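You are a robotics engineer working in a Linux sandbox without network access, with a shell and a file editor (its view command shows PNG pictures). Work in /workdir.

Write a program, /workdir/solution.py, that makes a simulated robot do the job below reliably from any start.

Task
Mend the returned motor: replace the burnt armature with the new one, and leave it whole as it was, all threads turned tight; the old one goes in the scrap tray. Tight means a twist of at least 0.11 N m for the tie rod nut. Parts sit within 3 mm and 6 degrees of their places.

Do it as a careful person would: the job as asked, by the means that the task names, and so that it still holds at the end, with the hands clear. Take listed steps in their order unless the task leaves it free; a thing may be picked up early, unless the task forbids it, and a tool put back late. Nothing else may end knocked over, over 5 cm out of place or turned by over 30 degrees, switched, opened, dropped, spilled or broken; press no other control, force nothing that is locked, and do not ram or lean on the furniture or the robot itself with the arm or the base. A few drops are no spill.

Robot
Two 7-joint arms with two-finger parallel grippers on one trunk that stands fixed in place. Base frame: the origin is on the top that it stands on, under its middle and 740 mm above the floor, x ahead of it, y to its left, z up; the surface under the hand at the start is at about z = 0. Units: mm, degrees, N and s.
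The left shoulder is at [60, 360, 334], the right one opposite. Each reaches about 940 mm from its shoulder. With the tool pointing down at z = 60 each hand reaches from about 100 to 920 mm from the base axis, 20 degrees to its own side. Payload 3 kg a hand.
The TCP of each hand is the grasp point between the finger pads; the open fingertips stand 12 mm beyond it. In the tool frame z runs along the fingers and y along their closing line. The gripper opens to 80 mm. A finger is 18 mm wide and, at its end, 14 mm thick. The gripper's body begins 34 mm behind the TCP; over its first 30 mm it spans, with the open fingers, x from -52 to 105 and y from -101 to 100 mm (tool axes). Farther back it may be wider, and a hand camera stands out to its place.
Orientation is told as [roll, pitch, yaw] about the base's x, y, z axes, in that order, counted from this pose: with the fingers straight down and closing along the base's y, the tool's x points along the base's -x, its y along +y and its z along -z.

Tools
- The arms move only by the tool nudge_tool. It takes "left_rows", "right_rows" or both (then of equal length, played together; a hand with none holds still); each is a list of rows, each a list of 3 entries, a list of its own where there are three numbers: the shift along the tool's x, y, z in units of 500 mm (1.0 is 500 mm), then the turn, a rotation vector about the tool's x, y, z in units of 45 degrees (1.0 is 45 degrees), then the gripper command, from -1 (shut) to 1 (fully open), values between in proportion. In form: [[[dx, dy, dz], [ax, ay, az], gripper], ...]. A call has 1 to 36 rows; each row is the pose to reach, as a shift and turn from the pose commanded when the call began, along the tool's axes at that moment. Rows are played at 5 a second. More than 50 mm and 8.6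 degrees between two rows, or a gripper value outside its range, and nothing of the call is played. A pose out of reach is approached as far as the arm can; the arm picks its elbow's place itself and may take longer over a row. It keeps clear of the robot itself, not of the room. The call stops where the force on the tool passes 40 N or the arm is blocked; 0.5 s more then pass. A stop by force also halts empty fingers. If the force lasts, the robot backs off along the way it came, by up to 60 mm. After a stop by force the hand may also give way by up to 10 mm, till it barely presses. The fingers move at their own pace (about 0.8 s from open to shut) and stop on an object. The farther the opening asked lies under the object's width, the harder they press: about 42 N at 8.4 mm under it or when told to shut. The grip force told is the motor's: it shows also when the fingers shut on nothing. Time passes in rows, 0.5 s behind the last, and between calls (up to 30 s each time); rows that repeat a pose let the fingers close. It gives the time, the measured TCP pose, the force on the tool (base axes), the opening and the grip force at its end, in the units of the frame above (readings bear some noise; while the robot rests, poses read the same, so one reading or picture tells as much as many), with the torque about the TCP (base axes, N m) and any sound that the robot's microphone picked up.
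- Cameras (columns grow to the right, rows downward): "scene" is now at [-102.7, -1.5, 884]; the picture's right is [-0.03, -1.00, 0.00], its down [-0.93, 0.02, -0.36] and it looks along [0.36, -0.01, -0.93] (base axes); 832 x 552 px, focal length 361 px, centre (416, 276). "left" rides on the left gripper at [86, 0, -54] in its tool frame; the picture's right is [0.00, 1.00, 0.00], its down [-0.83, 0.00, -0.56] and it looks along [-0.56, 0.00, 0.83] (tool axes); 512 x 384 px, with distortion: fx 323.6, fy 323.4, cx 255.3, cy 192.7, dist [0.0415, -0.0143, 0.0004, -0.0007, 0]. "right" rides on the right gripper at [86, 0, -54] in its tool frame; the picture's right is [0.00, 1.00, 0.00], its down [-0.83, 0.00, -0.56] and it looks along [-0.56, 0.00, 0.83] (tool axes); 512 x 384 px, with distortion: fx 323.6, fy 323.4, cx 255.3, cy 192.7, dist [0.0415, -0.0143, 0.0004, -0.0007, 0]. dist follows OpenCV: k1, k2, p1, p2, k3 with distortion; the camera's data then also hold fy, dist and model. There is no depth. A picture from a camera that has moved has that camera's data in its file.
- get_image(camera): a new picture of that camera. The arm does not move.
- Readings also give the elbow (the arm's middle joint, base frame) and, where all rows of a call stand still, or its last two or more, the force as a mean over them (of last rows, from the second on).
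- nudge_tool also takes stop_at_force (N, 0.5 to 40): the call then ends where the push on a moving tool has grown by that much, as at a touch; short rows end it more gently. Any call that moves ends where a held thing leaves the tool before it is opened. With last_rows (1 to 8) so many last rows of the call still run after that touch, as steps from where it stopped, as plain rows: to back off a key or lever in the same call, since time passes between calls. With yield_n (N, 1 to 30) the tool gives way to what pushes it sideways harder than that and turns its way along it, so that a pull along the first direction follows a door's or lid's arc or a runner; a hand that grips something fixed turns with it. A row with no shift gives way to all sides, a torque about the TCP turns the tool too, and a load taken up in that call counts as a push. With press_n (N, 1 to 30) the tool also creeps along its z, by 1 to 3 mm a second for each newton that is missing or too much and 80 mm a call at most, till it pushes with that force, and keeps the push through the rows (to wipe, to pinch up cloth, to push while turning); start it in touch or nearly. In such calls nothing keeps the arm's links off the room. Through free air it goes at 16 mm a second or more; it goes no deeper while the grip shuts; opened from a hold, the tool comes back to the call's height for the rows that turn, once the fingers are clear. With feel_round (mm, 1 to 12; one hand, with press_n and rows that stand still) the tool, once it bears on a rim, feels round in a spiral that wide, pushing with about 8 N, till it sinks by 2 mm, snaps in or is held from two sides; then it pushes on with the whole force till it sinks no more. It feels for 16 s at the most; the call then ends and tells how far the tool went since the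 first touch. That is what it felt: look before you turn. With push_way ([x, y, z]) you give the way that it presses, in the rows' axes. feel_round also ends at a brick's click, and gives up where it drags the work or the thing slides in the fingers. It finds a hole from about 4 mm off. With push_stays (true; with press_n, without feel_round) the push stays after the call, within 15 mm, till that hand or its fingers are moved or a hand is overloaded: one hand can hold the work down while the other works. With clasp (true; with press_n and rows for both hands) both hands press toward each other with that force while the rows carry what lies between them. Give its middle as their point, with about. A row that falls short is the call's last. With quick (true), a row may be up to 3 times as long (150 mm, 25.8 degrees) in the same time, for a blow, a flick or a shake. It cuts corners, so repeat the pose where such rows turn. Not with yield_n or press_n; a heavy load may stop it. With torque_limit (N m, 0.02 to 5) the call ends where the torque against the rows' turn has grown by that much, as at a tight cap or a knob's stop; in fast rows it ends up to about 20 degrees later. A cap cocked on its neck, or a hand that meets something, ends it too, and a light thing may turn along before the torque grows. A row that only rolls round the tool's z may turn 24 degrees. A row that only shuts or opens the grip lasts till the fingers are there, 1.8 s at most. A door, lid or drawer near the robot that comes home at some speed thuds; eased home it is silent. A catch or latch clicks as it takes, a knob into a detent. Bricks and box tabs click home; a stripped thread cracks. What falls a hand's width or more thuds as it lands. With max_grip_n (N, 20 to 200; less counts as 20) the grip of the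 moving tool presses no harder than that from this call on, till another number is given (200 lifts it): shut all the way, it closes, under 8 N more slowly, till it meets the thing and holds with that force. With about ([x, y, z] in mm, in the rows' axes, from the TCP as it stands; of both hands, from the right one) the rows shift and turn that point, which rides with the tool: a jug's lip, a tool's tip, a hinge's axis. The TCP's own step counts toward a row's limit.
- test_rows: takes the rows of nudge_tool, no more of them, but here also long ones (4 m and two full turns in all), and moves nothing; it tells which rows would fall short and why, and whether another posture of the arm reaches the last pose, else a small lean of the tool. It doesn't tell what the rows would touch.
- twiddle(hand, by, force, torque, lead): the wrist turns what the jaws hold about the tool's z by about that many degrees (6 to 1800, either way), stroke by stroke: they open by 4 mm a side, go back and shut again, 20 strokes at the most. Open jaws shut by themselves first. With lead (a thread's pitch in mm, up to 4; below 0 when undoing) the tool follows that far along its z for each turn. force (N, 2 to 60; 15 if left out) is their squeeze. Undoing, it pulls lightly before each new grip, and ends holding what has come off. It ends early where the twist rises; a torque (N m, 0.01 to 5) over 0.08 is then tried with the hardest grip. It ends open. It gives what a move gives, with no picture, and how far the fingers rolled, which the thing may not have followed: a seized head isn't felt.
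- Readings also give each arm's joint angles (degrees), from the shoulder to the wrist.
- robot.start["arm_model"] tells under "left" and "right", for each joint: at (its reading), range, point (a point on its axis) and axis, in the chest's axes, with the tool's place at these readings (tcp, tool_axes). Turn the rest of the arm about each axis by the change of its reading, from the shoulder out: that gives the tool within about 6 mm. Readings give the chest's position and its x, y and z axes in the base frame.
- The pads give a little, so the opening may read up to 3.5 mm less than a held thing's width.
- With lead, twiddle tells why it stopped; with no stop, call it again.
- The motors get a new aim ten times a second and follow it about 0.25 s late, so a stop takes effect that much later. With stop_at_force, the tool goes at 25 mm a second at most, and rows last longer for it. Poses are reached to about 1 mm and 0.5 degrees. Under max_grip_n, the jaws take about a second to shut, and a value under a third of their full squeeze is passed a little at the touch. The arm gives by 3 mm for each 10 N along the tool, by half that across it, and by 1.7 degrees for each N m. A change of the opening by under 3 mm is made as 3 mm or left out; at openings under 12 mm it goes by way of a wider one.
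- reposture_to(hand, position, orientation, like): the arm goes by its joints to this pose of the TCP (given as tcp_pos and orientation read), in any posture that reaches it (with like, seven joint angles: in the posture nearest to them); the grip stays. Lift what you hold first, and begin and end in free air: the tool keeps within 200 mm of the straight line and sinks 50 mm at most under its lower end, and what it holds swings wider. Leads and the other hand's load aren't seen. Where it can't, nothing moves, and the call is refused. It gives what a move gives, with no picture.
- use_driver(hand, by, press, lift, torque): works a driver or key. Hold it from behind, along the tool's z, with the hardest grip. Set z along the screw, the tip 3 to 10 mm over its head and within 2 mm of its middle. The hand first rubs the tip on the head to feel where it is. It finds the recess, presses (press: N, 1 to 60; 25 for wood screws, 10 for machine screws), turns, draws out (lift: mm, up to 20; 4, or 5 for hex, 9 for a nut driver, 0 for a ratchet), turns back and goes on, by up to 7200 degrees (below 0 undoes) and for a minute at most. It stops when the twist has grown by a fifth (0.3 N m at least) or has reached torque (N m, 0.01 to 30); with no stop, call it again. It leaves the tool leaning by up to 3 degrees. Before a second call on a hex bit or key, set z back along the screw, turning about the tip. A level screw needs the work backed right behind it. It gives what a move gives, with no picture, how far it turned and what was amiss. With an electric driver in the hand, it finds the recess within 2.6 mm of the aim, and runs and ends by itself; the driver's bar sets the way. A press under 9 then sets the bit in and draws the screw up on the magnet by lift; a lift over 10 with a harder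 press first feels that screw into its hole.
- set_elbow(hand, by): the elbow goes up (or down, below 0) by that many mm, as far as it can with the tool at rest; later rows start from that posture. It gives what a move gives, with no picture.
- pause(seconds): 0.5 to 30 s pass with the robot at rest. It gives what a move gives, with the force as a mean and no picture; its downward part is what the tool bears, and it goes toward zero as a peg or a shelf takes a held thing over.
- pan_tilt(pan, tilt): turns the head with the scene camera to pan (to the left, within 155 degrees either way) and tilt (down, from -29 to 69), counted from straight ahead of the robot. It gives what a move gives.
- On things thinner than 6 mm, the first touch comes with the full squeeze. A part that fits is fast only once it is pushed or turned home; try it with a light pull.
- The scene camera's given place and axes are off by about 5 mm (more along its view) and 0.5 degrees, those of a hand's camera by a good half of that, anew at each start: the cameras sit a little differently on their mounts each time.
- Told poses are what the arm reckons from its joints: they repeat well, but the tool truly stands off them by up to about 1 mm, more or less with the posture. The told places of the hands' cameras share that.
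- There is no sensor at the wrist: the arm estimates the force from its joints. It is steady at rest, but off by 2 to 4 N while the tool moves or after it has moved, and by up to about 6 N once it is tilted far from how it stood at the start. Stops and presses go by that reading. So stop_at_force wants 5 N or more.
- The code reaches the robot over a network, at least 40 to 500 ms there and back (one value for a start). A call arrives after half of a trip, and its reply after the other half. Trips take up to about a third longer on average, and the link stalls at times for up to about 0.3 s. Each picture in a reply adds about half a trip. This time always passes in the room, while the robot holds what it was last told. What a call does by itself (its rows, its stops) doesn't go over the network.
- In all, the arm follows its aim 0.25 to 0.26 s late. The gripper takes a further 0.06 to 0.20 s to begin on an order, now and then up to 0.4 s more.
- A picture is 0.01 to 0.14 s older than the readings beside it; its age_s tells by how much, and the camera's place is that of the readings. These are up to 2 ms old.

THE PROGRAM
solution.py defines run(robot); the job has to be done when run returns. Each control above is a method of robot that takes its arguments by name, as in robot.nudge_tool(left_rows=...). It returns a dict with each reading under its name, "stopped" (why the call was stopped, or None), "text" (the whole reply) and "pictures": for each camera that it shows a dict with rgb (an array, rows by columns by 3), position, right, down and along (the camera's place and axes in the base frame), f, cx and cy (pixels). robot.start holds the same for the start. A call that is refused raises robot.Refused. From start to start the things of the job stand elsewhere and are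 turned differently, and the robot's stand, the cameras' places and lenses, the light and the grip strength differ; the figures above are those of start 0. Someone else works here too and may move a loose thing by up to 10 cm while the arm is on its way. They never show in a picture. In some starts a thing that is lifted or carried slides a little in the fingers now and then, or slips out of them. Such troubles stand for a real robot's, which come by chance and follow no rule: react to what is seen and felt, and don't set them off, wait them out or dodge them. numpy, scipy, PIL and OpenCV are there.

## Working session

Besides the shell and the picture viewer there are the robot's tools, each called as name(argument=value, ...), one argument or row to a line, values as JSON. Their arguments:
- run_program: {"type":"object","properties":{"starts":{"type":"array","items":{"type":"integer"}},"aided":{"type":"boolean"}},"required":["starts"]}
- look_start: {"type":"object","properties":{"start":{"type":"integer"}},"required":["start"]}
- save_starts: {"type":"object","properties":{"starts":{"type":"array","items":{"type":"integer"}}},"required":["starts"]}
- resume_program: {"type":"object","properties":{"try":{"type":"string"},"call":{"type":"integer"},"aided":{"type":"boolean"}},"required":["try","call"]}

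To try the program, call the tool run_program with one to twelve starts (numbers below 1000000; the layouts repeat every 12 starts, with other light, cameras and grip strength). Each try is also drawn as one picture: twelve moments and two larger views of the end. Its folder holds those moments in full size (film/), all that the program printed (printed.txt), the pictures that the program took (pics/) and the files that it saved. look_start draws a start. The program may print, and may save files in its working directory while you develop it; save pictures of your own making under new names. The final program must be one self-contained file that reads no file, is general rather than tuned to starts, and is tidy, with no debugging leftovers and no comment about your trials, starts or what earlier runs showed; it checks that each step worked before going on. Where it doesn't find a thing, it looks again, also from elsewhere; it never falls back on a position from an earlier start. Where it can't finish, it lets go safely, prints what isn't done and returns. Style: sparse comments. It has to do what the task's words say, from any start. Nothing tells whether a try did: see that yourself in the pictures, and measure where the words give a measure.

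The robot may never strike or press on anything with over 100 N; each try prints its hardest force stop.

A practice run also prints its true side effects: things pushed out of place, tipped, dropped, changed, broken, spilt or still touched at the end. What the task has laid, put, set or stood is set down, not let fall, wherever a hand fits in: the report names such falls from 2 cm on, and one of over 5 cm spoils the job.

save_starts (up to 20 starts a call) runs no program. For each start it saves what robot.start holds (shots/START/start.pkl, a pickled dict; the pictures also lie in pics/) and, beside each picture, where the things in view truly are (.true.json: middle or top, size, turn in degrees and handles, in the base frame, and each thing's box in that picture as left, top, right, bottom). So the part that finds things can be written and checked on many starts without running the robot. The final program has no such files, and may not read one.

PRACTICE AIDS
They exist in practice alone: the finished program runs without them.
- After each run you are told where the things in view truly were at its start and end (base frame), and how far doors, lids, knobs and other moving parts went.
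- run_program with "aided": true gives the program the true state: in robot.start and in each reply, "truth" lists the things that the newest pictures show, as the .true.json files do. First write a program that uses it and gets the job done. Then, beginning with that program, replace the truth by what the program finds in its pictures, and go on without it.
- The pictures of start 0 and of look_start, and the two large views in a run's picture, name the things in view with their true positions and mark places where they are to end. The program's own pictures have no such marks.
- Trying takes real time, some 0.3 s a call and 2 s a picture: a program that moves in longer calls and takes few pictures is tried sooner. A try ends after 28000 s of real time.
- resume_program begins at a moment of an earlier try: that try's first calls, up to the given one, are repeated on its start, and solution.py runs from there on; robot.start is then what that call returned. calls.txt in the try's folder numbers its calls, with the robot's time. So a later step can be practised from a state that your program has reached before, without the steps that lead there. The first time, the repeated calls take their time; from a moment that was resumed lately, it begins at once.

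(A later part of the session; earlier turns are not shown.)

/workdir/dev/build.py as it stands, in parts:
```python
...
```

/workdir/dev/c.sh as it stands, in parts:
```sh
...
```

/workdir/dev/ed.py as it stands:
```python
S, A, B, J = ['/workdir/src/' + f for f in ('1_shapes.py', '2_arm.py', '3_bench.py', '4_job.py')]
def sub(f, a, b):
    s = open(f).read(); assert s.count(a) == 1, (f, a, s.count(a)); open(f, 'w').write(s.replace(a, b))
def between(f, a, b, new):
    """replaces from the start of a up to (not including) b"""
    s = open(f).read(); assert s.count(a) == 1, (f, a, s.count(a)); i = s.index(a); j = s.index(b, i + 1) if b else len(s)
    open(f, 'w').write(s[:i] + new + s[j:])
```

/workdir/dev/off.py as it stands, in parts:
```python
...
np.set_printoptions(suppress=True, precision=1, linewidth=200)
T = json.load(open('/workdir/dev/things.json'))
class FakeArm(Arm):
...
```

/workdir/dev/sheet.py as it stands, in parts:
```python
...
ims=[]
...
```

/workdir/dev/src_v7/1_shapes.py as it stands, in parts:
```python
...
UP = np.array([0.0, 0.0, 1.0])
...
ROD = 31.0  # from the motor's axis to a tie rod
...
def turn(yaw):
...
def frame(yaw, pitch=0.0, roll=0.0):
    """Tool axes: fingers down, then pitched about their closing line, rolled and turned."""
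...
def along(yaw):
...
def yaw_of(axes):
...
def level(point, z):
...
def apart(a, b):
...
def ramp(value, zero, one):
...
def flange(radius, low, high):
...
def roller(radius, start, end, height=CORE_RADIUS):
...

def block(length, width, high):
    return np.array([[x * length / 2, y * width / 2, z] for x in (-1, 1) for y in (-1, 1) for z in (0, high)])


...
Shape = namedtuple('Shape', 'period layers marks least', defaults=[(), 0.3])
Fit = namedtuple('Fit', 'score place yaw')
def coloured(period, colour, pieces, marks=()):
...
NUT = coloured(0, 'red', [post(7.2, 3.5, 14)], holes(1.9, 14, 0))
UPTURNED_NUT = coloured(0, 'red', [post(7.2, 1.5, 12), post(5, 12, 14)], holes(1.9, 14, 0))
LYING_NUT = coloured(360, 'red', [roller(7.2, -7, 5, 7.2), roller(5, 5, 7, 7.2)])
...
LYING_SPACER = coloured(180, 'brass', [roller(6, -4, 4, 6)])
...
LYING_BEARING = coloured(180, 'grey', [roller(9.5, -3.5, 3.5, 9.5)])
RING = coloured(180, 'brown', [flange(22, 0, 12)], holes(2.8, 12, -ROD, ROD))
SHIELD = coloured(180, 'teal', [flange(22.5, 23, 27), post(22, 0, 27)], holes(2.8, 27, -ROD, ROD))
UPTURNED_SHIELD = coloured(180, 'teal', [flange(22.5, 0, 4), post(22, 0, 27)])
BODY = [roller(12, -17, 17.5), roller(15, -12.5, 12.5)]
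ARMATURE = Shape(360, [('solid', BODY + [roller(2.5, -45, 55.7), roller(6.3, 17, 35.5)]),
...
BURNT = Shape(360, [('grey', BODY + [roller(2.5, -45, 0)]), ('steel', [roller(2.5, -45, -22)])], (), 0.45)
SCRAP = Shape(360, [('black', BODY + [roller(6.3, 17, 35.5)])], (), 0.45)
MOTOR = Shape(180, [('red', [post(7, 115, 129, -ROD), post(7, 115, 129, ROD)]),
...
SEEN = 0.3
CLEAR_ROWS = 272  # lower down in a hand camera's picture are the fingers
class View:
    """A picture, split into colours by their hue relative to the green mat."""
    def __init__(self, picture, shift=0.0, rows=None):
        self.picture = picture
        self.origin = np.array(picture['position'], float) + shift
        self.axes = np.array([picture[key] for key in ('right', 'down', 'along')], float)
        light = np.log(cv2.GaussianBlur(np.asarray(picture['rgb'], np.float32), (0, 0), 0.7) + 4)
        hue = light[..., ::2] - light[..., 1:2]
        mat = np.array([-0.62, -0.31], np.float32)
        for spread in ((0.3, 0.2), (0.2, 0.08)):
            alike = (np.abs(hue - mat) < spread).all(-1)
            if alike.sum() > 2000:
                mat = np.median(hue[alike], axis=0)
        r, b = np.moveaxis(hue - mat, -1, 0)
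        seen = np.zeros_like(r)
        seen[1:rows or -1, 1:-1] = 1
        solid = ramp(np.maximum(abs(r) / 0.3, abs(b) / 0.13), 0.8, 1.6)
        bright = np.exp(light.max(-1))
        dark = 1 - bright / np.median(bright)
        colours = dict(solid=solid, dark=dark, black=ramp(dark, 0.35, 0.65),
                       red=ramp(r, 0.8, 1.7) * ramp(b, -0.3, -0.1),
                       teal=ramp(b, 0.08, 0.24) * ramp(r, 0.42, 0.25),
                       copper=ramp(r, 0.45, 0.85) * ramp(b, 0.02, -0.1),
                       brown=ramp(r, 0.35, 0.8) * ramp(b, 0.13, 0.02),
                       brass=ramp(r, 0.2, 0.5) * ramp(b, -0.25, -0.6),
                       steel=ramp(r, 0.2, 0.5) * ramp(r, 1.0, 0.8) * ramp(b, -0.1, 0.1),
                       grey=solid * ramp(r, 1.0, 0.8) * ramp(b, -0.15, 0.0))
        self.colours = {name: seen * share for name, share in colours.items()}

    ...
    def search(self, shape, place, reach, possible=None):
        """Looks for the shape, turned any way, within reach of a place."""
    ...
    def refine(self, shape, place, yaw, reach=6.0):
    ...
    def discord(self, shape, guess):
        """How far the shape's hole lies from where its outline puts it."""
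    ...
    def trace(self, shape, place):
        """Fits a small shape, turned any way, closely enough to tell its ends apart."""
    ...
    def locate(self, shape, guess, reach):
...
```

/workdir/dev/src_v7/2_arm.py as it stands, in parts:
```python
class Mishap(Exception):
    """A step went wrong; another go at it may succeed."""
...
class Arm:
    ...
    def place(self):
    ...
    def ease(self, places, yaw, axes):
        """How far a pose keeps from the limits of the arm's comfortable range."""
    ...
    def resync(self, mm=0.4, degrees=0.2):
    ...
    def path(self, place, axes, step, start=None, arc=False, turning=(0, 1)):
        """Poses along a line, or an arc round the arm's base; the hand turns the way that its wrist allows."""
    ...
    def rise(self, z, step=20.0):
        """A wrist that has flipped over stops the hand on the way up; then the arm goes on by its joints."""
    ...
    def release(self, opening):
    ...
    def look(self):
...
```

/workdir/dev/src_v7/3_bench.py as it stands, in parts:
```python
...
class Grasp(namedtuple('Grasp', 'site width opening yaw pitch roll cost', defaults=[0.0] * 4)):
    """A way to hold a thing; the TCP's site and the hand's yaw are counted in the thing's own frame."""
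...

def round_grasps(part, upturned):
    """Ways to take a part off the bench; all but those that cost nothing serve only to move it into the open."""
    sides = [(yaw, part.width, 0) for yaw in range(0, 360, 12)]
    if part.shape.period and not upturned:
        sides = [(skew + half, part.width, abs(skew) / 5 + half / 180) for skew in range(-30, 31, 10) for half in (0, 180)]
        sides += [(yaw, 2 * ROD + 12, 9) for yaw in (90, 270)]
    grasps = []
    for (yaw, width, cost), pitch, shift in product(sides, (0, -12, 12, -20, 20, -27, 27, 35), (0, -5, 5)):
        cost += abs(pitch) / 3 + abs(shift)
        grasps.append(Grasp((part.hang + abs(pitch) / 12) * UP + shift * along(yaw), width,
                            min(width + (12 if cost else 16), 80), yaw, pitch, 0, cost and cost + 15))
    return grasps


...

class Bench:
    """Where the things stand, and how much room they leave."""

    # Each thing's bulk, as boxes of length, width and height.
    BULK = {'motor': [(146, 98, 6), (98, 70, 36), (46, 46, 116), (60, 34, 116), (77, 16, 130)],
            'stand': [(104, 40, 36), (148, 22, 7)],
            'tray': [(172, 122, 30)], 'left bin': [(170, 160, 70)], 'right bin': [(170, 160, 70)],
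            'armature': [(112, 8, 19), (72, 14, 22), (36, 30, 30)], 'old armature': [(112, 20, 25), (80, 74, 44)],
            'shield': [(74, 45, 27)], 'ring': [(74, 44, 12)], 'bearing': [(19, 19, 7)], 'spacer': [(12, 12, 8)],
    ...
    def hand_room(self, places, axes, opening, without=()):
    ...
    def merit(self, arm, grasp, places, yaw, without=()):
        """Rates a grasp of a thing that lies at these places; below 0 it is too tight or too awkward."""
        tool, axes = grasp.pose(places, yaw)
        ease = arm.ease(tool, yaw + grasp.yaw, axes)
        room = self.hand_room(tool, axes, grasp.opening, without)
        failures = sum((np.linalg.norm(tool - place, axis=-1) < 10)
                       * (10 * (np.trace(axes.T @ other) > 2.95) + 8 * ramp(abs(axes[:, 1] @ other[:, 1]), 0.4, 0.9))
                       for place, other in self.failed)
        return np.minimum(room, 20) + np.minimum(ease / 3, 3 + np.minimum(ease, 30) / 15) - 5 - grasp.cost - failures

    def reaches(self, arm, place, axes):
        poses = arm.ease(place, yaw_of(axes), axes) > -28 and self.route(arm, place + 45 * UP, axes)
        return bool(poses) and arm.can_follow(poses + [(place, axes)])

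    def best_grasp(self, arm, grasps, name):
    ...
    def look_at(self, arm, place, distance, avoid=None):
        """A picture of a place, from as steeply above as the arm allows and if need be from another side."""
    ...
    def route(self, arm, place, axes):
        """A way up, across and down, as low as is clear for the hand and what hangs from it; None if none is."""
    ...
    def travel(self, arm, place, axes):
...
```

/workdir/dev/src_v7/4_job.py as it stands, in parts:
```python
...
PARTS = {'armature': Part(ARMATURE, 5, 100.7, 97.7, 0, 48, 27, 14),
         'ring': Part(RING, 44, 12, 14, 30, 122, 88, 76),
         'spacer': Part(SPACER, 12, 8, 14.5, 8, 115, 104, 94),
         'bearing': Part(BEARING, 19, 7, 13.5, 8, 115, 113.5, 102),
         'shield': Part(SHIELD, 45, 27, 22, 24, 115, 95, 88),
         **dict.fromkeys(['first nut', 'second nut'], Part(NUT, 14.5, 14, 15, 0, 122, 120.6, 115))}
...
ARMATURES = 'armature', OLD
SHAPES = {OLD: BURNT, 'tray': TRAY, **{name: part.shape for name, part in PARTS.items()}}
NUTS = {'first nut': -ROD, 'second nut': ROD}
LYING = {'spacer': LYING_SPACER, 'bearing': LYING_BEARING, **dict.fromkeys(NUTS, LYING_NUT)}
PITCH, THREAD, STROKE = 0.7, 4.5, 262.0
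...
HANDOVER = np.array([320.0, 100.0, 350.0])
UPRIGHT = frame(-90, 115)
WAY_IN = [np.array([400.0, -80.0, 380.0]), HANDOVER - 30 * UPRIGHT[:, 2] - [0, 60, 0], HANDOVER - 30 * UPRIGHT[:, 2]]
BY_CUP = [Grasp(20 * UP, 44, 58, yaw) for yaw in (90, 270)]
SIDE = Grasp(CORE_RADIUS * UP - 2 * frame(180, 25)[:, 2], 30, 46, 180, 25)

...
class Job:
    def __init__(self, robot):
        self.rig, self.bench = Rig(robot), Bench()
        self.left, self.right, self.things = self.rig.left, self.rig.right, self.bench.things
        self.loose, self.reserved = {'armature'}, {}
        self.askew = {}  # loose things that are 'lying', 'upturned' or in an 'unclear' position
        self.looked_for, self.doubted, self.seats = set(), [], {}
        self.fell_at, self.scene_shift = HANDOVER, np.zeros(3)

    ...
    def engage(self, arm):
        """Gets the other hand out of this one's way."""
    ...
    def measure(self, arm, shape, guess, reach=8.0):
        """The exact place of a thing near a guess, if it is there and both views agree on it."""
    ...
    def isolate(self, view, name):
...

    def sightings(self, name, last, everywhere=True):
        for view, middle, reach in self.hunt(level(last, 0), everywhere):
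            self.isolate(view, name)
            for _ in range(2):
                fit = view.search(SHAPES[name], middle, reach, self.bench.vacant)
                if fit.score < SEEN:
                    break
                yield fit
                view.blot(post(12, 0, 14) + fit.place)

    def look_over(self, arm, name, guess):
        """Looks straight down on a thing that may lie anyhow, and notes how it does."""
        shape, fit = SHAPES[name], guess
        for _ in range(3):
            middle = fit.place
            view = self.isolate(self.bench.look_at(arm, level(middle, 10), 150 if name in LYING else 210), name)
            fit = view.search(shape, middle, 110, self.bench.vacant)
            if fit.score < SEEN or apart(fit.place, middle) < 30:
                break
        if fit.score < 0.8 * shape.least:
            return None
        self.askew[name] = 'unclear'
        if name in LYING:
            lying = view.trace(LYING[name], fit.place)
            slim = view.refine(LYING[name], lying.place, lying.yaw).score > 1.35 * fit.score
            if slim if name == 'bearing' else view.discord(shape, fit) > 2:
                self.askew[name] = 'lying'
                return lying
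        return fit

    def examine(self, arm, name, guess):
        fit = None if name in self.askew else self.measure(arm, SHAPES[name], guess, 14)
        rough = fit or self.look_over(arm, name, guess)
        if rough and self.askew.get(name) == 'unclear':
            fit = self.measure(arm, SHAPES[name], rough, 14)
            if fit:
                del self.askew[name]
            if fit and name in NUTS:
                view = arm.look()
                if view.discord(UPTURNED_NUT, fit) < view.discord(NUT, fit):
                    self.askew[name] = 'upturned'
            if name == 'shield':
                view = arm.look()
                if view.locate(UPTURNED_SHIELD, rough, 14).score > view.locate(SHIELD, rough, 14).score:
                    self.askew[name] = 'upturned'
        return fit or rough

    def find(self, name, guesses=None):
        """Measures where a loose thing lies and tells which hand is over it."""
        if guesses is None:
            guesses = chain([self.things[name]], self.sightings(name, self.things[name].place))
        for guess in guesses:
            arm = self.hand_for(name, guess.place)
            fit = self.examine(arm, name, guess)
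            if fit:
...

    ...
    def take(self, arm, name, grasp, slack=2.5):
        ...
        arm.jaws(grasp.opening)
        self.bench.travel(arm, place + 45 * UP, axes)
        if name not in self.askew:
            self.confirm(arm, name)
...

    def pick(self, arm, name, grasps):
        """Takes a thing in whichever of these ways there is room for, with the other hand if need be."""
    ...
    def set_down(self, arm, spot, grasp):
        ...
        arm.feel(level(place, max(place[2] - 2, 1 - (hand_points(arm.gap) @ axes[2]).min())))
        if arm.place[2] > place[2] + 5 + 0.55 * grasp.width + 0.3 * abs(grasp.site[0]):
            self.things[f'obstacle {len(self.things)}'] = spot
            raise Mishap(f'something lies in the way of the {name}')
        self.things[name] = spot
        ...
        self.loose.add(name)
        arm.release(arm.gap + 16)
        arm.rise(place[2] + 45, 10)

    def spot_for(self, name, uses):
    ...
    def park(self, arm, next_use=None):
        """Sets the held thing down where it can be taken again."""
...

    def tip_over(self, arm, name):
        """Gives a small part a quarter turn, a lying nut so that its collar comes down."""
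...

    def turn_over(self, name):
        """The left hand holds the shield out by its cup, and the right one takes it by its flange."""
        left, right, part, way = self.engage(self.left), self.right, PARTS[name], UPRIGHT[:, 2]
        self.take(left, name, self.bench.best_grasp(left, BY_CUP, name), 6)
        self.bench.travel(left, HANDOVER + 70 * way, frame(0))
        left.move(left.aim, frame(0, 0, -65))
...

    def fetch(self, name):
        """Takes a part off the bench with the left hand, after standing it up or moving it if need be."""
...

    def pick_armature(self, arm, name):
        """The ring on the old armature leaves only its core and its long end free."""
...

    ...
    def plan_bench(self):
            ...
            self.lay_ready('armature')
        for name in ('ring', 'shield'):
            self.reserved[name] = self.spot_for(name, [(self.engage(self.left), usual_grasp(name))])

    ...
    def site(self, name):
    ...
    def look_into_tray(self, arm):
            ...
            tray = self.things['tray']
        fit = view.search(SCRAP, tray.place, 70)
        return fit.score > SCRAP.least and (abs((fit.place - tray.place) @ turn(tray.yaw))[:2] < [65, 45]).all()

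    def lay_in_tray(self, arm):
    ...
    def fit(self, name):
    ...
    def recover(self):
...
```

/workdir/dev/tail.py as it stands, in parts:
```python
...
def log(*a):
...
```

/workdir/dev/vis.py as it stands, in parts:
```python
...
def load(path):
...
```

```bash
cd /workdir && cat > /tmp/e2.py <<'EOF'
import sys; sys.path.insert(0,'/workdir/dev')
from ed import *
sub(S,"SCRAP = Shape(360, [('black', BODY + [roller(6.3, 17, 35.5)])], (), 0.45)","SCRAP = Shape(360, [('dark', BODY + [roller(6.3, 17, 35.5)])], (), 0.5)")
sub(S,'''        dark = 1 - bright / np.median(bright)
        colours = dict(solid=solid, dark=dark, black=ramp(dark, 0.35, 0.65),
''','''        colours = dict(solid=solid, dark=1 - bright / np.median(bright),
''')
sub(S,'''def block(length''','''def on_edge(piece, middle):
    """A flat flange's piece as it stands on one of the flange's straight sides, with its axis along x."""
    return (piece @ turn(31).T - middle * UP)[:, ::-1] * [-1, 1, 1] @ np.eye(3)[[0, 2, 1]] + 22 * UP


def block(length''')
sub(S,'''SHIELD = coloured(180, 'teal', [flange(22.5, 23''','''LYING_RING = coloured(360, 'brown', [on_edge(flange(22, 0, 12), 6) @ turn(90)])
SHIELD = coloured(180, 'teal', [flange(22.5, 23''')
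sub(S,'''BODY = [roller(12''','''LYING_SHIELD = coloured(360, 'teal', [roller(22, -11.5, 11.5, 22), on_edge(flange(22.5, 23, 27), 11.5)])
BODY = [roller(12''')
sub(J,'''        fit = view.search(SCRAP, tray.place, 70)
        return fit.score > SCRAP.least and (abs((fit.place - tray.place) @ turn(tray.yaw))[:2] < [65, 45]).all()
''','''
        def inside(places):
            return (abs((places - tray.place) @ turn(tray.yaw))[..., :2] < [68, 46]).all(-1)

        return view.search(SCRAP, tray.place + 4 * UP, 70, inside).score > SCRAP.least
''')
EOF
python /tmp/e2.py && python dev/build.py >/dev/null && cat > /tmp/t.py <<'EOF'
import sys
sys.path.insert(0, '/workdir/dev')
from vis import load
from off import *
for s in (LYING_RING, LYING_SHIELD):
    for p in s.layers[0][1]: print(p.min(0).round(1), p.max(0).round(1))
for name, up, ly, run, pics, at in (('ring', RING, LYING_RING, '166', (653,656,659,662,665,668), (299,-50)), ('shield', SHIELD, LYING_SHIELD, '157', (748,752,755,758,764), (364,-140))):
    for n in pics:
        v = View(load('/workdir/runs/046_start%s/pics/%d_left.png' % (run, n)), rows=CLEAR_ROWS)
        p = np.array([*at, 0.0]) + [20, 10, 0]
        a, b = v.search(up, p, 110), v.search(ly, p, 110)
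        t = v.trace(ly, b.place)
        print(name, n, '%.2f' % a.score, '%.2f' % b.score, b.place.round(1), round(b.yaw), '| %.2f' % t.score, t.place.round(1), round(t.yaw))
EOF
cat dev/off.py | head -12; python /tmp/t.py
```

```text
import json, glob, numpy as np
exec(''.join(open(f).read() for f in sorted(glob.glob('/workdir/src/*.py'))))
np.set_printoptions(suppress=True, precision=1, linewidth=200)
T = json.load(open('/workdir/dev/things.json'))
class FakeArm(Arm):
    def __init__(self, name, side):
        self.name, self.side = name, side
        self.base = np.array([60.0, 360.0 * side, 0.0])
L, R = FakeArm('left', 1), FakeArm('right', -1)
def layout(k):
    b = Bench()
    b.things.update({n: Fit(1, np.array(p, float), y) for n, (p, y) in T[str(k)].items()})
[-32.6  -6.    0. ] [32.6  6.  44. ]
[-11.5 -22.    0. ] [11.5 22.  44. ]
[-15.5 -32.6  -0.5] [-11.5  32.6  44.5]
ring 653 0.31 0.95 [298.9 -48.6   0. ] 337 | 0.89 [301.8 -49.8   0. ] 155
ring 656 0.31 0.94 [298.2 -48.2   0. ] 336 | 0.87 [302.2 -50.1   0. ] 155
ring 659 0.31 0.92 [301.9 -49.5   0. ] 154 | 0.81 [301.9 -49.3   0. ] 155
ring 662 0.31 0.92 [301.6 -49.4   0. ] 154 | 0.82 [301.8 -49.5   0. ] 155
ring 665 0.33 0.94 [297.6 -50.7   0. ] 338 | 0.88 [300.6 -52.1   0. ] 155
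ring 668 0.30 0.93 [296.3 -50.6   0. ] 337 | 0.86 [300.3 -52.4   0. ] 155
shield 748 0.53 0.78 [ 365.8 -140.     0. ] 151 | 0.61 [ 366.2 -139.8    0. ] 155
shield 752 0.34 0.77 [ 363.2 -141.9    0. ] 162 | 0.64 [ 363.1 -142.     0. ] 162
shield 755 0.34 0.77 [ 363.2 -141.9    0. ] 162 | 0.64 [ 363.2 -141.9    0. ] 162
shield 758 0.52 0.80 [ 361.  -137.5    0. ] 151 | 0.63 [ 361.1 -138.     0. ] 154
shield 764 0.35 0.78 [ 359.8 -139.7    0. ] 163 | 0.64 [ 359.7 -139.5    0. ] 162
```

```bash
cd /workdir && cat > /tmp/e3.py <<'EOF'
import sys; sys.path.insert(0,'/workdir/dev')
from ed import *
between(S,"def on_edge(","def block(length",'''def on_edge(piece):
    """A flange as it stands on one of its straight sides, with its axis along x."""
    return (piece @ turn(31).T)[:, [2, 0, 1]] + 22 * UP


''')
sub(S,"[on_edge(flange(22, 0, 12), 6) @ turn(90)]","[on_edge(flange(22, -6, 6)) @ turn(90)]")
sub(S,"on_edge(flange(22.5, 23, 27), 11.5)","on_edge(flange(22.5, -15.5, -11.5))")

between(B,"def round_grasps(","class Bench:",'''def round_grasps(name, posture):
    """Ways to take a part off the bench; all but those that cost nothing serve only to move it into the open."""
    part = PARTS[name]
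    if (name, posture) == ('ring', 'lying'):
        part = part._replace(width=part.height, hang=32)
    sides = [(yaw, part.width, 0) for yaw in range(0, 360, 12)]
    if part.shape.period and posture != 'upturned':
        sides = [(skew + half, part.width, abs(skew) / 5 + half / 180) for skew in range(-30, 31, 10) for half in (0, 180)]
        sides += [(yaw, 2 * ROD + 12, 9) for yaw in (90, 270) if posture != 'lying']
    grasps = []
    for (yaw, width, cost), pitch, shift in product(sides, (0, -12, 12, -20, 20, -27, 27, 35), (0, -5, 5)):
        cost += abs(pitch) / 3 + abs(shift)
        grasps.append(Grasp((part.hang + abs(pitch) / 12) * UP + shift * along(yaw), width,
                            min(width + (12 if cost else 16), 80), yaw, pitch, 0, cost and cost + 15))
    return grasps


def righting_grasps(name, posture):
    """Ways to take a fallen part, and the way to put it down so that it tips over; a nut onto its collar."""
    width = PARTS[name].width
    if name == 'ring':
        return [Grasp(32 * UP, 12, 28, yaw) for yaw in (0, 180)], Grasp(29 * UP, 12, 36, roll=28)
    if name == 'shield' and posture == 'lying':
        return [Grasp(np.array([1.0, 0, 27]), width, 58)], Grasp(25 * UP, width, 76, pitch=50)
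    if name == 'shield':
        return [Grasp(20 * UP, width, 58, yaw) for yaw in (90, 270)], None

    def slanted(yaw, pitch, lift):
        return Grasp((7 + lift) * UP - frame(yaw, pitch) @ [-4.5, 0, 8], width, width + 16, yaw, pitch)

    yaws = range(0, 360, 30) if posture == 'upturned' else [180] if name in NUTS else [0, 180]
    return [slanted(yaw, 45, 0) for yaw in yaws], slanted(0, -25, 2)


''')
sub(B,'''        return np.minimum(room, 20) + np.minimum(ease / 3, 3 + np.minimum(ease, 30) / 15) - 5 - grasp.cost - failures
''','''        comfort = np.minimum(ease / 3, 3 + np.minimum(ease, 30) / 15)
        return np.minimum(room, 20) + 3 * np.minimum(room - 3, 0) + comfort - 5 - grasp.cost - failures
''')
sub(B,'''    def reaches(self, arm, place, axes):
        poses = arm.ease(place, yaw_of(axes), axes) > -28 and self.route(arm, place + 45 * UP, axes)
''','''    def above(self, place, axes, opening, without):
        """Where a hand begins to feel its way down to a place: the higher, the less room it has."""
        return next(place + z * UP for z in (45, 70, 95) if z == 95 or self.hand_room(place + z * UP, axes, opening, without) > 6)

    def reaches(self, arm, place, axes):
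        poses = arm.ease(place, yaw_of(axes), axes) > -28 and self.route(arm, place + 45 * UP, axes)
''')
sub(J,"BY_CUP = [Grasp(20 * UP, 44, 58, yaw) for yaw in (90, 270)]\n","")
sub(J,"LYING = {'spacer': LYING_SPACER, 'bearing': LYING_BEARING, **dict.fromkeys(NUTS, LYING_NUT)}",
"""LYING = {'ring': LYING_RING, 'spacer': LYING_SPACER, 'bearing': LYING_BEARING, 'shield': LYING_SHIELD,
         **dict.fromkeys(NUTS, LYING_NUT)}
FLANGES = 'ring', 'shield'""")
sub(J,'''    def sightings(self, name, last, everywhere=True):''','''    def seek(self, view, name, middle, reach):
        shapes = [SHAPES[name], LYING[name]] if name in FLANGES else [SHAPES[name]]
        return max((view.search(shape, middle, reach, self.bench.vacant) for shape in shapes), key=lambda fit: fit.score)

    def sightings(self, name, last, everywhere=True):''')
sub(J,"fit = view.search(SHAPES[name], middle, reach, self.bench.vacant)","fit = self.seek(view, name, middle, reach)")
between(J,"    def look_over(self","    def find(self",'''    def look_over(self, arm, name, guess):
        """Looks straight down on a thing that may lie anyhow, and notes how it does."""
        shape, fit = SHAPES[name], guess
        for _ in range(3):
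            middle = fit.place
            view = self.bench.look_at(arm, level(middle, 10), 210 if name in FLANGES + ARMATURES else 150)
            fit = self.seek(self.isolate(view, name), name, middle, 110)
            if fit.score < SEEN or apart(fit.place, middle) < 30:
                break
        if fit.score < 0.8 * shape.least:
            return None, None
        self.askew[name] = 'unclear'
        if name not in LYING:
            return fit, None
        lying, upright = view.trace(LYING[name], fit.place), view.search(shape, fit.place, 25) if name in FLANGES else fit
        slim = view.refine(LYING[name], lying.place, lying.yaw).score > 1.35 * upright.score
        if slim if name in (*FLANGES, 'bearing') else view.discord(shape, upright) > 2:
            self.askew[name] = 'lying'
        return upright, lying

    def examine(self, arm, name, guess):
        shape = SHAPES[name]
        fit = None if name in self.askew else self.measure(arm, shape, guess, 14)
        if fit:
            return fit
        rough, lying = self.look_over(arm, name, guess)
        if rough and self.askew[name] == 'unclear':
            fit = self.measure(arm, shape, rough, 14)
            if fit:
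                del self.askew[name]
            if fit and name in NUTS:
                view = arm.look()
                upright, upturned = view.discord(NUT, fit), view.discord(UPTURNED_NUT, fit)
                if min(upright, upturned) > 2.5:
                    self.askew[name] = 'lying'
                elif upturned < upright:
                    self.askew[name] = 'upturned'
            if name == 'shield':
                view = arm.look()
                if view.locate(UPTURNED_SHIELD, rough, 14).score > view.locate(SHIELD, rough, 14).score:
                    self.askew[name] = 'upturned'
        return lying if self.askew.get(name) == 'lying' else fit or rough

''')
sub(J,'''        self.bench.travel(arm, place + 45 * UP, axes)
        if name not in self.askew:''','''        self.bench.travel(arm, self.bench.above(place, axes, grasp.opening, [name]), axes)
        if name not in self.askew:''')
sub(J,"        arm.release(arm.gap + 16)\n","        arm.release(max(arm.gap + 16, grasp.opening))\n")
between(J,"    def tip_over(self","        self.bench.travel(left, HANDOVER + 70",'''    def turn_over(self, name):
        """The left hand holds the shield out by its cup, and the right one takes it by its flange."""
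        left, right, part, way = self.left, self.right, PARTS[name], UPRIGHT[:, 2]
''')
between(J,"    def fetch(self","    def pick_armature",'''    def stand_up(self, arm, name, grasps, tipped):
        if not tipped:
            arm = self.engage(self.left)
        self.take(arm, name, self.bench.best_grasp(arm, grasps, name), 6)
        if tipped:
            arm.grasp = tipped
            self.park(arm, (arm, grasps[0]))
        else:
            self.turn_over(name)

    def fetch(self, name):
        """Takes a part off the bench with the left hand, after standing it up or moving it if need be."""
        for _ in range(9):
            arm, next_use = self.find(name), None
            posture = self.askew.get(name)
            if posture in ('lying', 'upturned'):
                grasps, tipped = righting_grasps(name, posture)
                try:
                    self.stand_up(arm, name, grasps, tipped)
                    continue
                except Cramped:
                    next_use = self.left, grasps[0]
            arm = self.pick(self.engage(arm), name, round_grasps(name, posture))
            if arm is self.left and not posture and arm.grasp.cost == 0 and abs(arm.gap - PARTS[name].width) < 3:
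                return
            self.park(arm, next_use)
        raise Mishap(f'the {name} does not stay upright')

''')
sub(J,"for name in ('ring', 'shield'):","for name in FLANGES:")
EOF
python /tmp/e3.py && python dev/build.py && grep -h "discord(UPTURNED_NUT" -A1 runs/04*/log.txt | grep -o "> [0-9.inf]* *$" | paste - - | tr -d '>' | tr '\n' ';'; grep -n "STEP 1[01]\|cycles" runs/046_start166/log.txt runs/046_start157/log.txt | head; sed -n '719,728p' runs/046_start166/log.txt | cut -c1-150;  sed -n '823,832p' runs/046_start157/log.txt | cut -c1-150
```

```text
1799 lines
 2.43 	 1.09 ; 1.96 	 0.25 ; 1.54 	 0.82 ; 1.63 	 0.92 ; 1.83 	 0.78 ; 1.97 	 0.51 ; 1.82 	 0.38 ; 1.93 	 0.90 ; 1.76 	 0.23 ; 2.00 	 1.06 ; 1.91 	 0.77 ; 1.83 	 0.70 ; 2.01 	 0.50 ; 0.08 	 1.45 ; 0.14 	 1.38 ; 0.23 	 1.37 ; 1.99 	 0.57 ; 1.87 	 0.80 ; 2.17 	 1.44 ; 1.96 	 0.36 ; inf 	 inf ; 1.90 	 0.71 ;runs/046_start166/log.txt:317: ==== STEP 10 cycles after call 302 t 656.3
runs/046_start157/log.txt:313: ==== STEP 10 cycles after call 304 t 730.6
 #### FETCHED ring 0
 #### DROP ring left [309. -32. 123.] gap 0.0
 #### TROUBLE ring the ring slipped out of the left hand
 > recover()
  > free_hands()
  > find(ring <generator object Job.sightings at 0x7fce252dc500>)
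   L.look() ->  | #597 t1155 p[353.5 -68.6 245.1] ypr[-39.7  24.9  -0.2] e[ 0.75 -0.11 -0.21] F[ 1.4 -0.2 -0.5] T-0.03 gap 0.0/25 j[37 17  2 14]
         truth brush ring [299.0, -50.0, 22.0] yaw -26.0 tilt 90
   search(RING [309.  -32.3   0. ] 200 <bound method Bench.vacant of <<run_path>.Bench object at 0x7fce254c63c0>>) -> Fit(0.33 [316.4 -44.9   0. ] 2.3
   > examine(L ring Fit(0.33 [316.4 -44.9   0. ] 2.3))
 #### DROP shield left [ 256. -188.  177.] gap 0.0
 #### TROUBLE shield the shield slipped out of the left hand
 > recover()
  > free_hands()
  > find(shield <generator object Job.sightings at 0x7fb80b8dc500>)
   L.look() ->  | #687 t1438 p[ 284.2 -236.5  245.2] ypr[-59.8  24.9  -0.2] e[-0.06  0.11 -0.18] F[-1.  -0.9 -0.3] T-0.42 gap 0.0/26 j[ 49  27 -10  16
         truth end shield [364.0, -140.0, 23.0] yaw 73.0 tilt 90
   search(SHIELD [ 256.  -187.9    0. ] 200 <bound method Bench.vacant of <<run_path>.Bench object at 0x7fb80bac63c0>>) -> Fit(0.51 [ 369.69 -139.41  
   > examine(L shield Fit(0.51 [ 369.69 -139.41    0.  ] 62.9))
    > look_over(L shield Fit(0.51 [ 369.69 -139.41    0.  ] 62.9))
```

```bash
cd /workdir && for s in 166 157; do echo == $s; awk '/#### DROP (ring|shield)/{c++} {print}' runs/046_start$s/log.txt | sed -n "317,$([ $s = 166 ] && echo 720 || echo 823)p" | grep "< spot_for\|#### OK" | tail -14 | cut -c1-80 | grep -B1 "OK" | grep -v "^--"; grep -n "" runs/046_start$s/calls.txt | sed -n "$([ $s = 166 ] && echo 590,598 || echo 680,688)p" | cut -c1-110; done; sed -n 400,420p runs/046_start166/log.txt | grep -c . ; grep "#### OK bearing 2" -B6 runs/046_start166/log.txt | grep spot_for;  grep "#### OK bearing 2" -B6 runs/046_start157/log.txt | grep spot_for
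```

```text
== 166
  < spot_for -> Fit(7.57 [448.  90.   0.] 300.0) 
 #### OK bearing 0 1
  < spot_for -> Fit(7.57 [448.  90.   0.] 0.0) 
 #### OK bearing 1 1
  < spot_for -> Fit(7.57 [448.  90.   0.] 0.0) 
 #### OK bearing 2 1
  < spot_for -> Fit(7.22 [412. 138.   0.] 0.0) 
 #### OK spacer 0 1
  < spot_for -> Fit(7.22 [412. 138.   0.] 0.0) 
 #### OK spacer 1 1
590:590 1147.2 s nudge_tool
591:591 1148.9 s nudge_tool
592:592 1149.2 s test_rows
593:593 1151.6 s nudge_tool
594:594 1153.4 s nudge_tool
595:595 1153.7 s test_rows
596:596 1155.4 s nudge_tool
597:597 1155.5 s get_image
598:598 1155.8 s test_rows
== 157
  < spot_for -> Fit(6.96 [412. 150.   0.] 270.0) 
 #### OK bearing 0 1
  < spot_for -> Fit(10.36 [328.  42.   0.] 330.0) 
 #### OK bearing 1 1
  < spot_for -> Fit(10.03 [352.  42.   0.] 0.0) 
 #### OK bearing 2 1
  < spot_for -> Fit(6.96 [412. 150.   0.] 300.0) 
 #### OK spacer 0 1
  < spot_for -> Fit(10.28 [ 352. -330.    0.] 0.0) 
 #### OK spacer 1 1
  < spot_for -> Fit(12.19 [196.  -6.   0.] 270.0) 
 #### OK ring 0 1
680:680 1427.0 s nudge_tool
681:681 1428.9 s nudge_tool
682:682 1430.8 s nudge_tool
683:683 1431.2 s test_rows
684:684 1435.7 s nudge_tool
685:685 1436.1 s test_rows
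686:686 1437.8 s nudge_tool
687:687 1438.1 s get_image
688:688 1438.7 s test_rows
21
  > spot_for(bearing ((L Grasp([ 0.   0.  13.5] [ 19.  35. 276.   0.   0.   0.])) (L Grasp([ 0.   0.  13.5] [19. 35.  0.  0.  0.  0.]))))
  < spot_for -> Fit(7.57 [448.  90.   0.] 0.0) 
  > spot_for(bearing ((L Grasp([ 0.   0.  13.5] [ 19.  35. 324.   0.   0.   0.])) (L Grasp([ 0.   0.  13.5] [19. 35.  0.  0.  0.  0.]))))
  < spot_for -> Fit(10.03 [352.  42.   0.] 0.0) 
```

```bash
cd /workdir && cat > dev/x_edge.py <<'EOF'

# ---- dev: after a drop on edge ----
def edge(self):
    self.left.resync(); self.right.resync(); self.left.grip = -1.0
    for k, (x, y, yaw) in MOVED.items():
        self.things[k] = Fit(1, np.array([x, y, 0.0]), yaw)
    self.loose.discard(LOSTPART); self.things.pop(LOSTPART)
    self.rig.missing = {LOSTPART: level(self.left.place, 0)}
    for c in range(5):
        try:
            self.recover()
            if LOSTPART not in self.loose:
                continue
            self.fetch(LOSTPART)
            log('#### FETCHED')
            self.park(self.left)
            self.left.look()
            return
        except Mishap as m:
            log('#### TROUBLE', m)
Job.steps = lambda self: [None and 0 or ('x', None)] * 10 + [('edge', partial(edge, self))]
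EOF
(cat dev/x_edge.py; echo "LOSTPART, MOVED = 'ring', {'bearing': (448, 90, 0), 'spacer': (412, 138, 0)}") > /tmp/x.py; python dev/build.py first=10 from=046_start166 extra=/tmp/x.py
```

```text
resume 046_start166 call 302
1821 lines
```

resume_program(
  try="046_start166",
  call=594,
  aided=true,
)

```text
start 166: the program ran to its end; ended at 1286 s after 75 calls; force stops 0; side effects: rm brushes is still touched; picture: runs/048_start166/film.png
truly, at the start (base frame, mm): motor housing middle [210.0, -150.0, 76.0], turned -90.0 degrees; new armature middle [99.0, -171.0, 15.0], turned 165.0 degrees; brush ring middle [210.0, -150.0, 82.0], turned -90.0 degrees; end shield middle [210.0, -150.0, 101.0], turned -90.0 degrees; tie rod nut middle [210.0, -119.0, 122.0], turned -90.0 degrees; tie rod nut middle [210.0, -181.0, 122.0], turned -90.0 degrees; scrap tray top [203.0, 109.0, 4.0], turned -98.0 degrees; returned motor leaflet middle [447.0, -253.0, 133.0], turned -96.0 degrees
truly, at the end (base frame, mm): motor housing middle [210.0, -149.0, 76.0], turned -90.0 degrees; new armature middle [346.0, 83.0, 15.0], turned 149.0 degrees; brush ring middle [478.0, 177.0, 23.0], turned -16.0 degrees; rear bearing middle [448.0, 89.0, 4.0], turned 152.0 degrees; end shield middle [339.0, 184.0, 14.0], turned -60.0 degrees; tie rod nut middle [208.0, -30.0, 7.0], turned -152.0 degrees; tie rod nut middle [304.0, -235.0, 7.0], turned -45.0 degrees; burnt armature middle [203.0, 109.0, 19.0], turned -89.0 degrees; scrap tray top [203.0, 109.0, 4.0], turned -98.0 degrees; parts bin middle [545.0, 370.0, 35.0], turned -90.0 degrees; scrap tray middle [203.0, 109.0, 15.0], turned -98.0 degrees; returned motor leaflet middle [447.0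, -253.0, 133.0], turned -96.0 degrees
The motor is mended and the burnt armature is in the scrap tray.
```

```bash
cd /workdir && dev/c.sh 048_start166 "STEP 10" 70 170 | grep -v "search(\|> seek\|< seek"
```

```text
 ==== STEP 10 edge after call 302 t 1153.4
 > find(ring )
 L.look() -> | #306 t1156 p[353.4 -68. 245.9] ypr[-40.1 25.1 0. ] gap 0/24 j[37 17 1 14]
 truth motor housing [210, -149, 76] yaw -90 tilt 0
 truth new armature [346, 83, 15] yaw 149 tilt 90
 truth brush ring [299, -50, 22] yaw -26 tilt 90
 truth brass spacer [412, 137, 4] yaw 33 tilt 0
 truth rear bearing [448, 89, 4] yaw 152 tilt 0
 truth end shield [339, 184, 14] yaw -60 tilt 0
 truth tie rod nut [208, -30, 7] yaw -152 tilt 0
 truth tie rod nut [304, -235, 7] yaw -45 tilt 0
 truth scrap tray [203, 109, 4] yaw -98 tilt None
 truth returned motor leaflet [447, -253, 133] yaw -96 tilt 0
 truth scrap tray [203, 109, 15] yaw -98 tilt 0
 L.look() -> | #309 t1158 p[348.3 -67.7 134.6] ypr[-20.1 25.3 -0.2] gap 0/25 j[37 15 8 27]
 trace(LYING_RING [298.79 -49.86 0. ]) -> Fit(0.83 [299.09 -49.88 0. ] 155.2) 
 < look_over -> (Fit(0.29 [292.49 -61.65 0. ] 0.9) Fit(0.83 [299.09 -49.88 0. ] 155.2)) {'ring': 'lying'}
 < examine -> Fit(0.83 [299.09 -49.88 0. ] 155.2) {'ring': 'lying'}
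 > fetch(ring)
 > find(ring)
 L.look() -> | #312 t1160 p[352.3 -69.3 135.3] ypr[-20.1 25.2 -0.2] gap 0/25 j[37 15 8 27]
 trace(LYING_RING [299.17 -49.75 0. ]) -> Fit(0.82 [299.07 -49.5 0. ] 155.2) 
 < look_over -> (Fit(0.29 [292.39 -61.68 0. ] 1.9) Fit(0.82 [299.07 -49.5 0. ] 155.2)) {'ring': 'lying'}
 < examine -> Fit(0.82 [299.07 -49.5 0. ] 155.2) {'ring': 'lying'}
 > stand_up(L ring (Grasp([0. 0. 32.] [12. 28. 0. 0. 0. 0.]) Grasp([0. 0. 32.] [12. 28. 180. 0. 0. 0.])) Grasp([0. 0. 29.] [12. 36. 0. 0. 28. 0.]))
 !! best_grasp(L (Grasp([0. 0. 32.] [12. 28. 0. 0. 0. 0.]) Grasp([0. 0. 32.] [12. 28. 180. 0. 0. 0.])) ring) the left hand has no room at the ring 
 !! stand_up(L ring (Grasp([0. 0. 32.] [12. 28. 0. 0. 0. 0.]) Grasp([0. 0. 32.] [12. 28. 180. 0. 0. 0.])) Grasp([0. 0. 29.] [12. 36. 0. 0. 28. 0.])) the left hand has no 
 best_grasp(L [336] ring) -> Grasp([0. 0. 32.] [12. 24. 210. 0. 0. 22.]) 
 L.feel([299.07 -49.5 32. ]) -> True | #318 t1168 p[298.8 -50.5 56.6] ypr[5.3 0. 0. ] gap 23.9/0 j[49 8 -9 71]
 #### TROUBLE the hand met something beside the ring
 > fetch(ring)
 > find(ring)
 L.look() -> | #323 t1174 p[352.2 -68. 135. ] ypr[-20.2 25. 0.2] gap 23.9/0 j[39 13 8 26]
 trace(LYING_RING [294.86 -48.08 0. ]) -> Fit(0.82 [299.06 -50.06 0. ] 155.3) 
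 < look_over -> (Fit(0.29 [289.08 -60.65 0. ] 126.3) Fit(0.82 [299.06 -50.06 0. ] 155.3)) {'ring': 'lying'}
 < examine -> Fit(0.82 [299.06 -50.06 0. ] 155.3) {'ring': 'lying'}
 > stand_up(L ring (Grasp([0. 0. 32.] [12. 28. 0. 0. 0. 0.]) Grasp([0. 0. 32.] [12. 28. 180. 0. 0. 0.])) Grasp([0. 0. 29.] [12. 36. 0. 0. 28. 0.]))
 !! best_grasp(L (Grasp([0. 0. 32.] [12. 28. 0. 0. 0. 0.]) Grasp([0. 0. 32.] [12. 28. 180. 0. 0. 0.])) ring) the left hand has no room at the ring 
 !! stand_up(L ring (Grasp([0. 0. 32.] [12. 28. 0. 0. 0. 0.]) Grasp([0. 0. 32.] [12. 28. 180. 0. 0. 0.])) Grasp([0. 0. 29.] [12. 36. 0. 0. 28. 0.])) the left hand has no 
 best_grasp(L [336] ring) -> Grasp([0. 0. 33.67] [12. 24. 200. 20. 0. 26.67]) 
 L.feel([299.06 -50.06 33.67]) -> False | #329 t1183 p[298.9 -50.2 33.7] ypr[-4.7 19.8 0.1] gap 23.9/0 j[41 13 14 37]
 L.close_on(12 7 6.00) | #330 t1184 p[298.9 -50.2 33.7] ypr[-4.7 19.8 0.1] gap 12/42 j[41 13 14 37]
 > park(L (L Grasp([0. 0. 32.] [12. 28. 0. 0. 0. 0.])))
 < spot_for -> Fit(6.66 [304. -30. 0.] 0) {'ring': 'lying'}
 L.feel([304. -30. 31.67]) -> False | #336 t1198 p[304.2 -30.1 33.6] ypr[-159.8 20. 0.1] gap 12/42 j[44 13 -64 -43]
 L.release(28.00) | #337 t1200 p[303.9 -30. 33.5] ypr[-159.9 20. 0.2] gap 27.9/0 j[44 13 -64 -43]
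 > find(ring)
 L.reposture([270. -60. 330.]) | #341 t1206 p[269.7 -60.1 329.8] ypr[-108.5 0.2 0.1] gap 27.9/0 j[61 1 0 -45]
 L.look() -> | #344 t1210 p[355.9 -49.2 134.8] ypr[-19.9 25.1 -0.3] gap 27.9/0 j[50 0 14 20]
 truth brush ring [305, -30, 22] yaw -160 tilt 90
```

```bash
cd /workdir && dev/c.sh 048_start166 "STEP 10" 170 190 | grep -v "search(\|> seek\|< seek" | sed -n '48,100p'
```

```text
 L.reposture([270. -60. 330.]) | #341 t1206 p[269.7 -60.1 329.8] ypr[-108.5 0.2 0.1] gap 27.9/0 j[61 1 0 -45]
 L.look() -> | #344 t1210 p[355.9 -49.2 134.8] ypr[-19.9 25.1 -0.3] gap 27.9/0 j[50 0 14 20]
 truth brush ring [305, -30, 22] yaw -160 tilt 90
 trace(LYING_RING [310.9 -27.86 0. ]) -> Fit(0.73 [312.35 -27.48 0. ] 199.4) 
 < look_over -> (Fit(0.29 [302.01 -16.85 0. ] 46.9) Fit(0.73 [312.35 -27.48 0. ] 199.4)) {'ring': 'lying'}
 < examine -> Fit(0.73 [312.35 -27.48 0. ] 199.4) {'ring': 'lying'}
 > stand_up(L ring (Grasp([0. 0. 32.] [12. 28. 0. 0. 0. 0.]) Grasp([0. 0. 32.] [12. 28. 180. 0. 0. 0.])) Grasp([0. 0. 29.] [12. 36. 0. 0. 28. 0.]))
 best_grasp(L (Grasp([0. 0. 32.] [12. 28. 0. 0. 0. 0.]) Grasp([0. 0. 32.] [12. 28. 180. 0. 0. 0.])) ring) -> Grasp([0. 0. 32.] [12. 28. 0. 0. 0. 0.]) 
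 L.feel([312.35 -27.48 32. ]) -> False | #351 t1227 p[312.4 -27.7 31.7] ypr[-160.4 0. 0.1] gap 27.9/0 j[49 6 -9 -96]
 L.close_on(12 7 6.00) | #352 t1228 p[312.5 -27.7 31.7] ypr[-160.4 0. 0.1] gap 12/42 j[49 6 -9 -96]
 > park(L (L Grasp([0. 0. 32.] [12. 28. 0. 0. 0. 0.])))
 < spot_for -> Fit(5.03 [424. 234. 0.] 60) {'ring': 'lying'}
 L.feel([424. 234. 27.]) -> True | #359 t1243 p[424.2 233.4 50.5] ypr[59.9 0.1 28.4] gap 10.9/42 j[41 -19 4 77]
 !! set_down(L Fit(5.03 [424. 234. 0.] 60) Grasp([0. 0. 29.] [12. 36. 0. 0. 28. 0.])) something lies in the way of the ring 
 !! park(L (L Grasp([0. 0. 32.] [12. 28. 0. 0. 0. 0.]))) something lies in the way of the ring 
 !! stand_up(L ring (Grasp([0. 0. 32.] [12. 28. 0. 0. 0. 0.]) Grasp([0. 0. 32.] [12. 28. 180. 0. 0. 0.])) Grasp([0. 0. 29.] [12. 36. 0. 0. 28. 0.])) something lies in the way of the ring 
 #### TROUBLE something lies in the way of the ring
 > park(L)
 < spot_for -> Fit(2.70 [304. -30. 0.] 0) {'ring': 'lying'}
 L.feel([304. -30. 27.]) -> True | #365 t1258 p[304.2 -30. 50.4] ypr[0.1 -0.1 28. ] gap 10.9/42 j[63 -1 -15 73]
 !! set_down(L Fit(2.70 [304. -30. 0.] 0) Grasp([0. 0. 29.] [12. 36. 0. 0. 28. 0.])) something lies in the way of the ring 
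 !! park(L) something lies in the way of the ring 
 !! recover() something lies in the way of the ring 
 #### TROUBLE something lies in the way of the ring
 > park(L)
 < spot_for -> Fit(-3.80 [352. 378. 0.] 0) {'ring': 'lying'}
 L.feel([352. 378. 27.]) -> True | #371 t1273 p[351.7 378.2 51.2] ypr[0.1 -0.1 28. ] gap 10.9/42 j[33 -31 -68 69]
 !! set_down(L Fit(-3.80 [352. 378. 0.] 0) Grasp([0. 0. 29.] [12. 36. 0. 0. 28. 0.])) something lies in the way of the ring 
 !! park(L) something lies in the way of the ring 
 !! recover() something lies in the way of the ring 
 #### TROUBLE something lies in the way of the ring
 > park(L)
 < spot_for -> Fit(-4.60 [472. 162. 0.] 330) {'ring': 'lying'}
 L.feel([472. 162. 27.]) -> True | #377 t1286 p[472.7 161.9 50.6] ypr[-30.1 0.2 28.1] gap 10.9/42 j[45 -15 -49 47]
 !! set_down(L Fit(-4.60 [472. 162. 0.] 330) Grasp([0. 0. 29.] [12. 36. 0. 0. 28. 0.])) something lies in the way of the ring 
 !! park(L) something lies in the way of the ring 
 !! recover() something lies in the way of the ring 
 #### TROUBLE something lies in the way of the ring
 ==== END calls 377 t 1286.1
```

```bash
cd /workdir && ls runs/048_start166/pics | tail -4; python dev/sheet.py /tmp/s.png 3 1 0 $(ls runs/048_start166/pics/*_left.png | sort -t/ -k4 -n | tail -3); ls runs/048_start166/film
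```

```text
672_left.json
672_left.png
694_left.json
694_left.png
00_0s.png
01_40s.png
02_89s.png
03_151s.png
04_217s.png
05_308s.png
06_433s.png
07_601s.png
08_784s.png
09_970s.png
10_1140s.png
11_1286s.png
```

View /workdir/runs/048_start166/film.png

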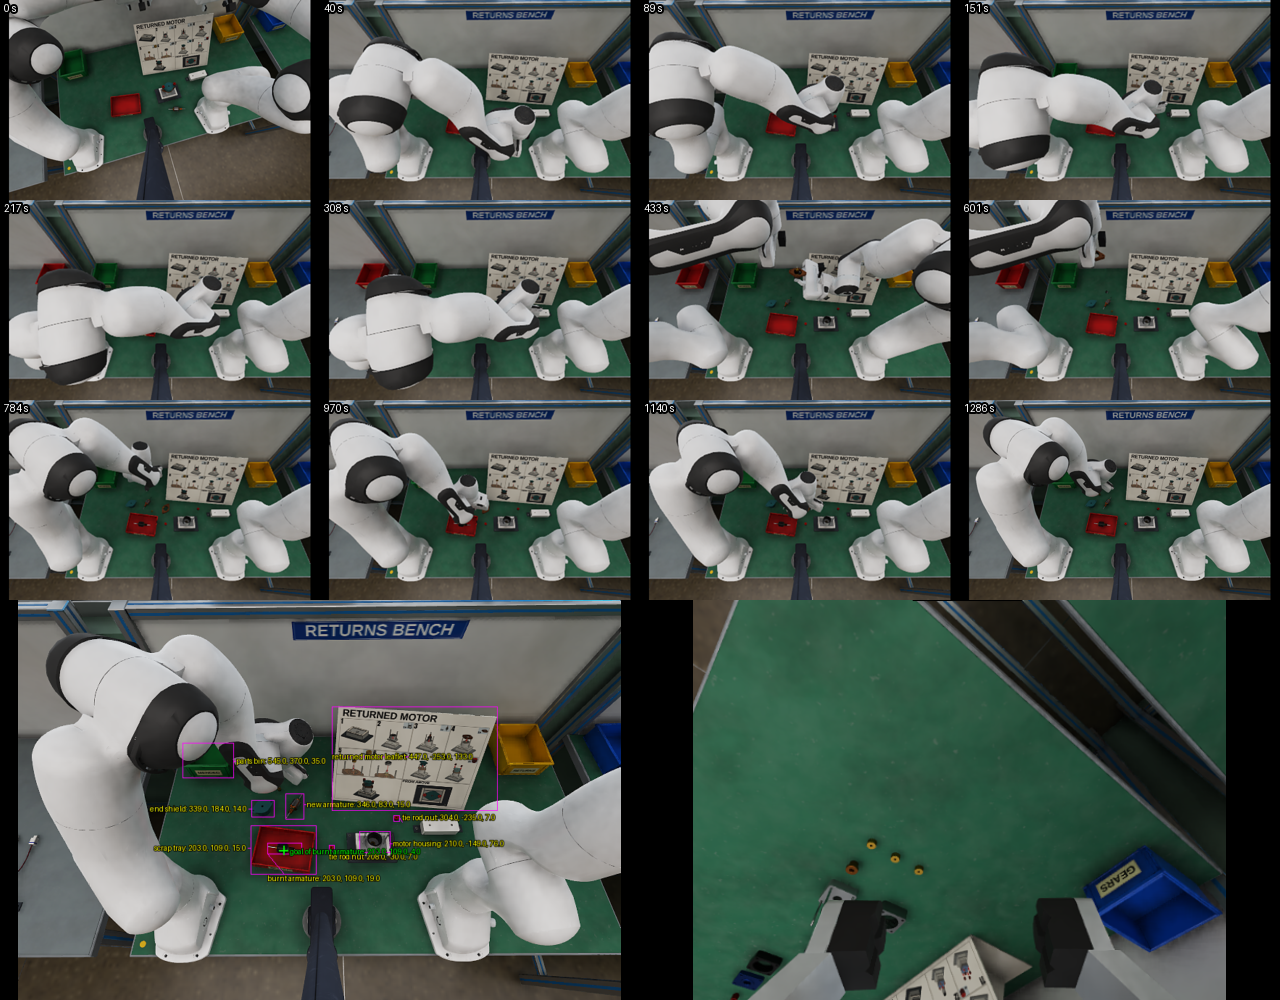

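```bash
cd /workdir && cat > /tmp/e4.py <<'EOF'
import sys; sys.path.insert(0,'/workdir/dev')
from ed import *
sub(J,'''        if arm.place[2] > place[2] + 5 + 0.55 * grasp.width + 0.3 * abs(grasp.site[0]):
            self.things[f'obstacle {len(self.things)}'] = spot
''','''        early, before = arm.place[2] - place[2], self.early_touch
        self.early_touch = early
        # The same early touch at two places comes from a thing that has shifted in the fingers.
        if early > 5 + 0.55 * grasp.width + 0.3 * abs(grasp.site[0]) and abs(early - before) > 4:
            self.things[f'obstacle {len(self.things)}'] = spot
''')
sub(J,"        arm.rise(place[2] + 45, 10)\n","        arm.rise(place[2] + max(early, 0) + 45, 10)\n")
sub(J,"self.fell_at, self.scene_shift = HANDOVER, np.zeros(3)","self.fell_at, self.scene_shift, self.early_touch = HANDOVER, np.zeros(3), 0.0")
EOF
python /tmp/e4.py; python dev/build.py first=10 from=046_start166 extra=/tmp/x.py
```

```text
resume 046_start166 call 302
1824 lines
```

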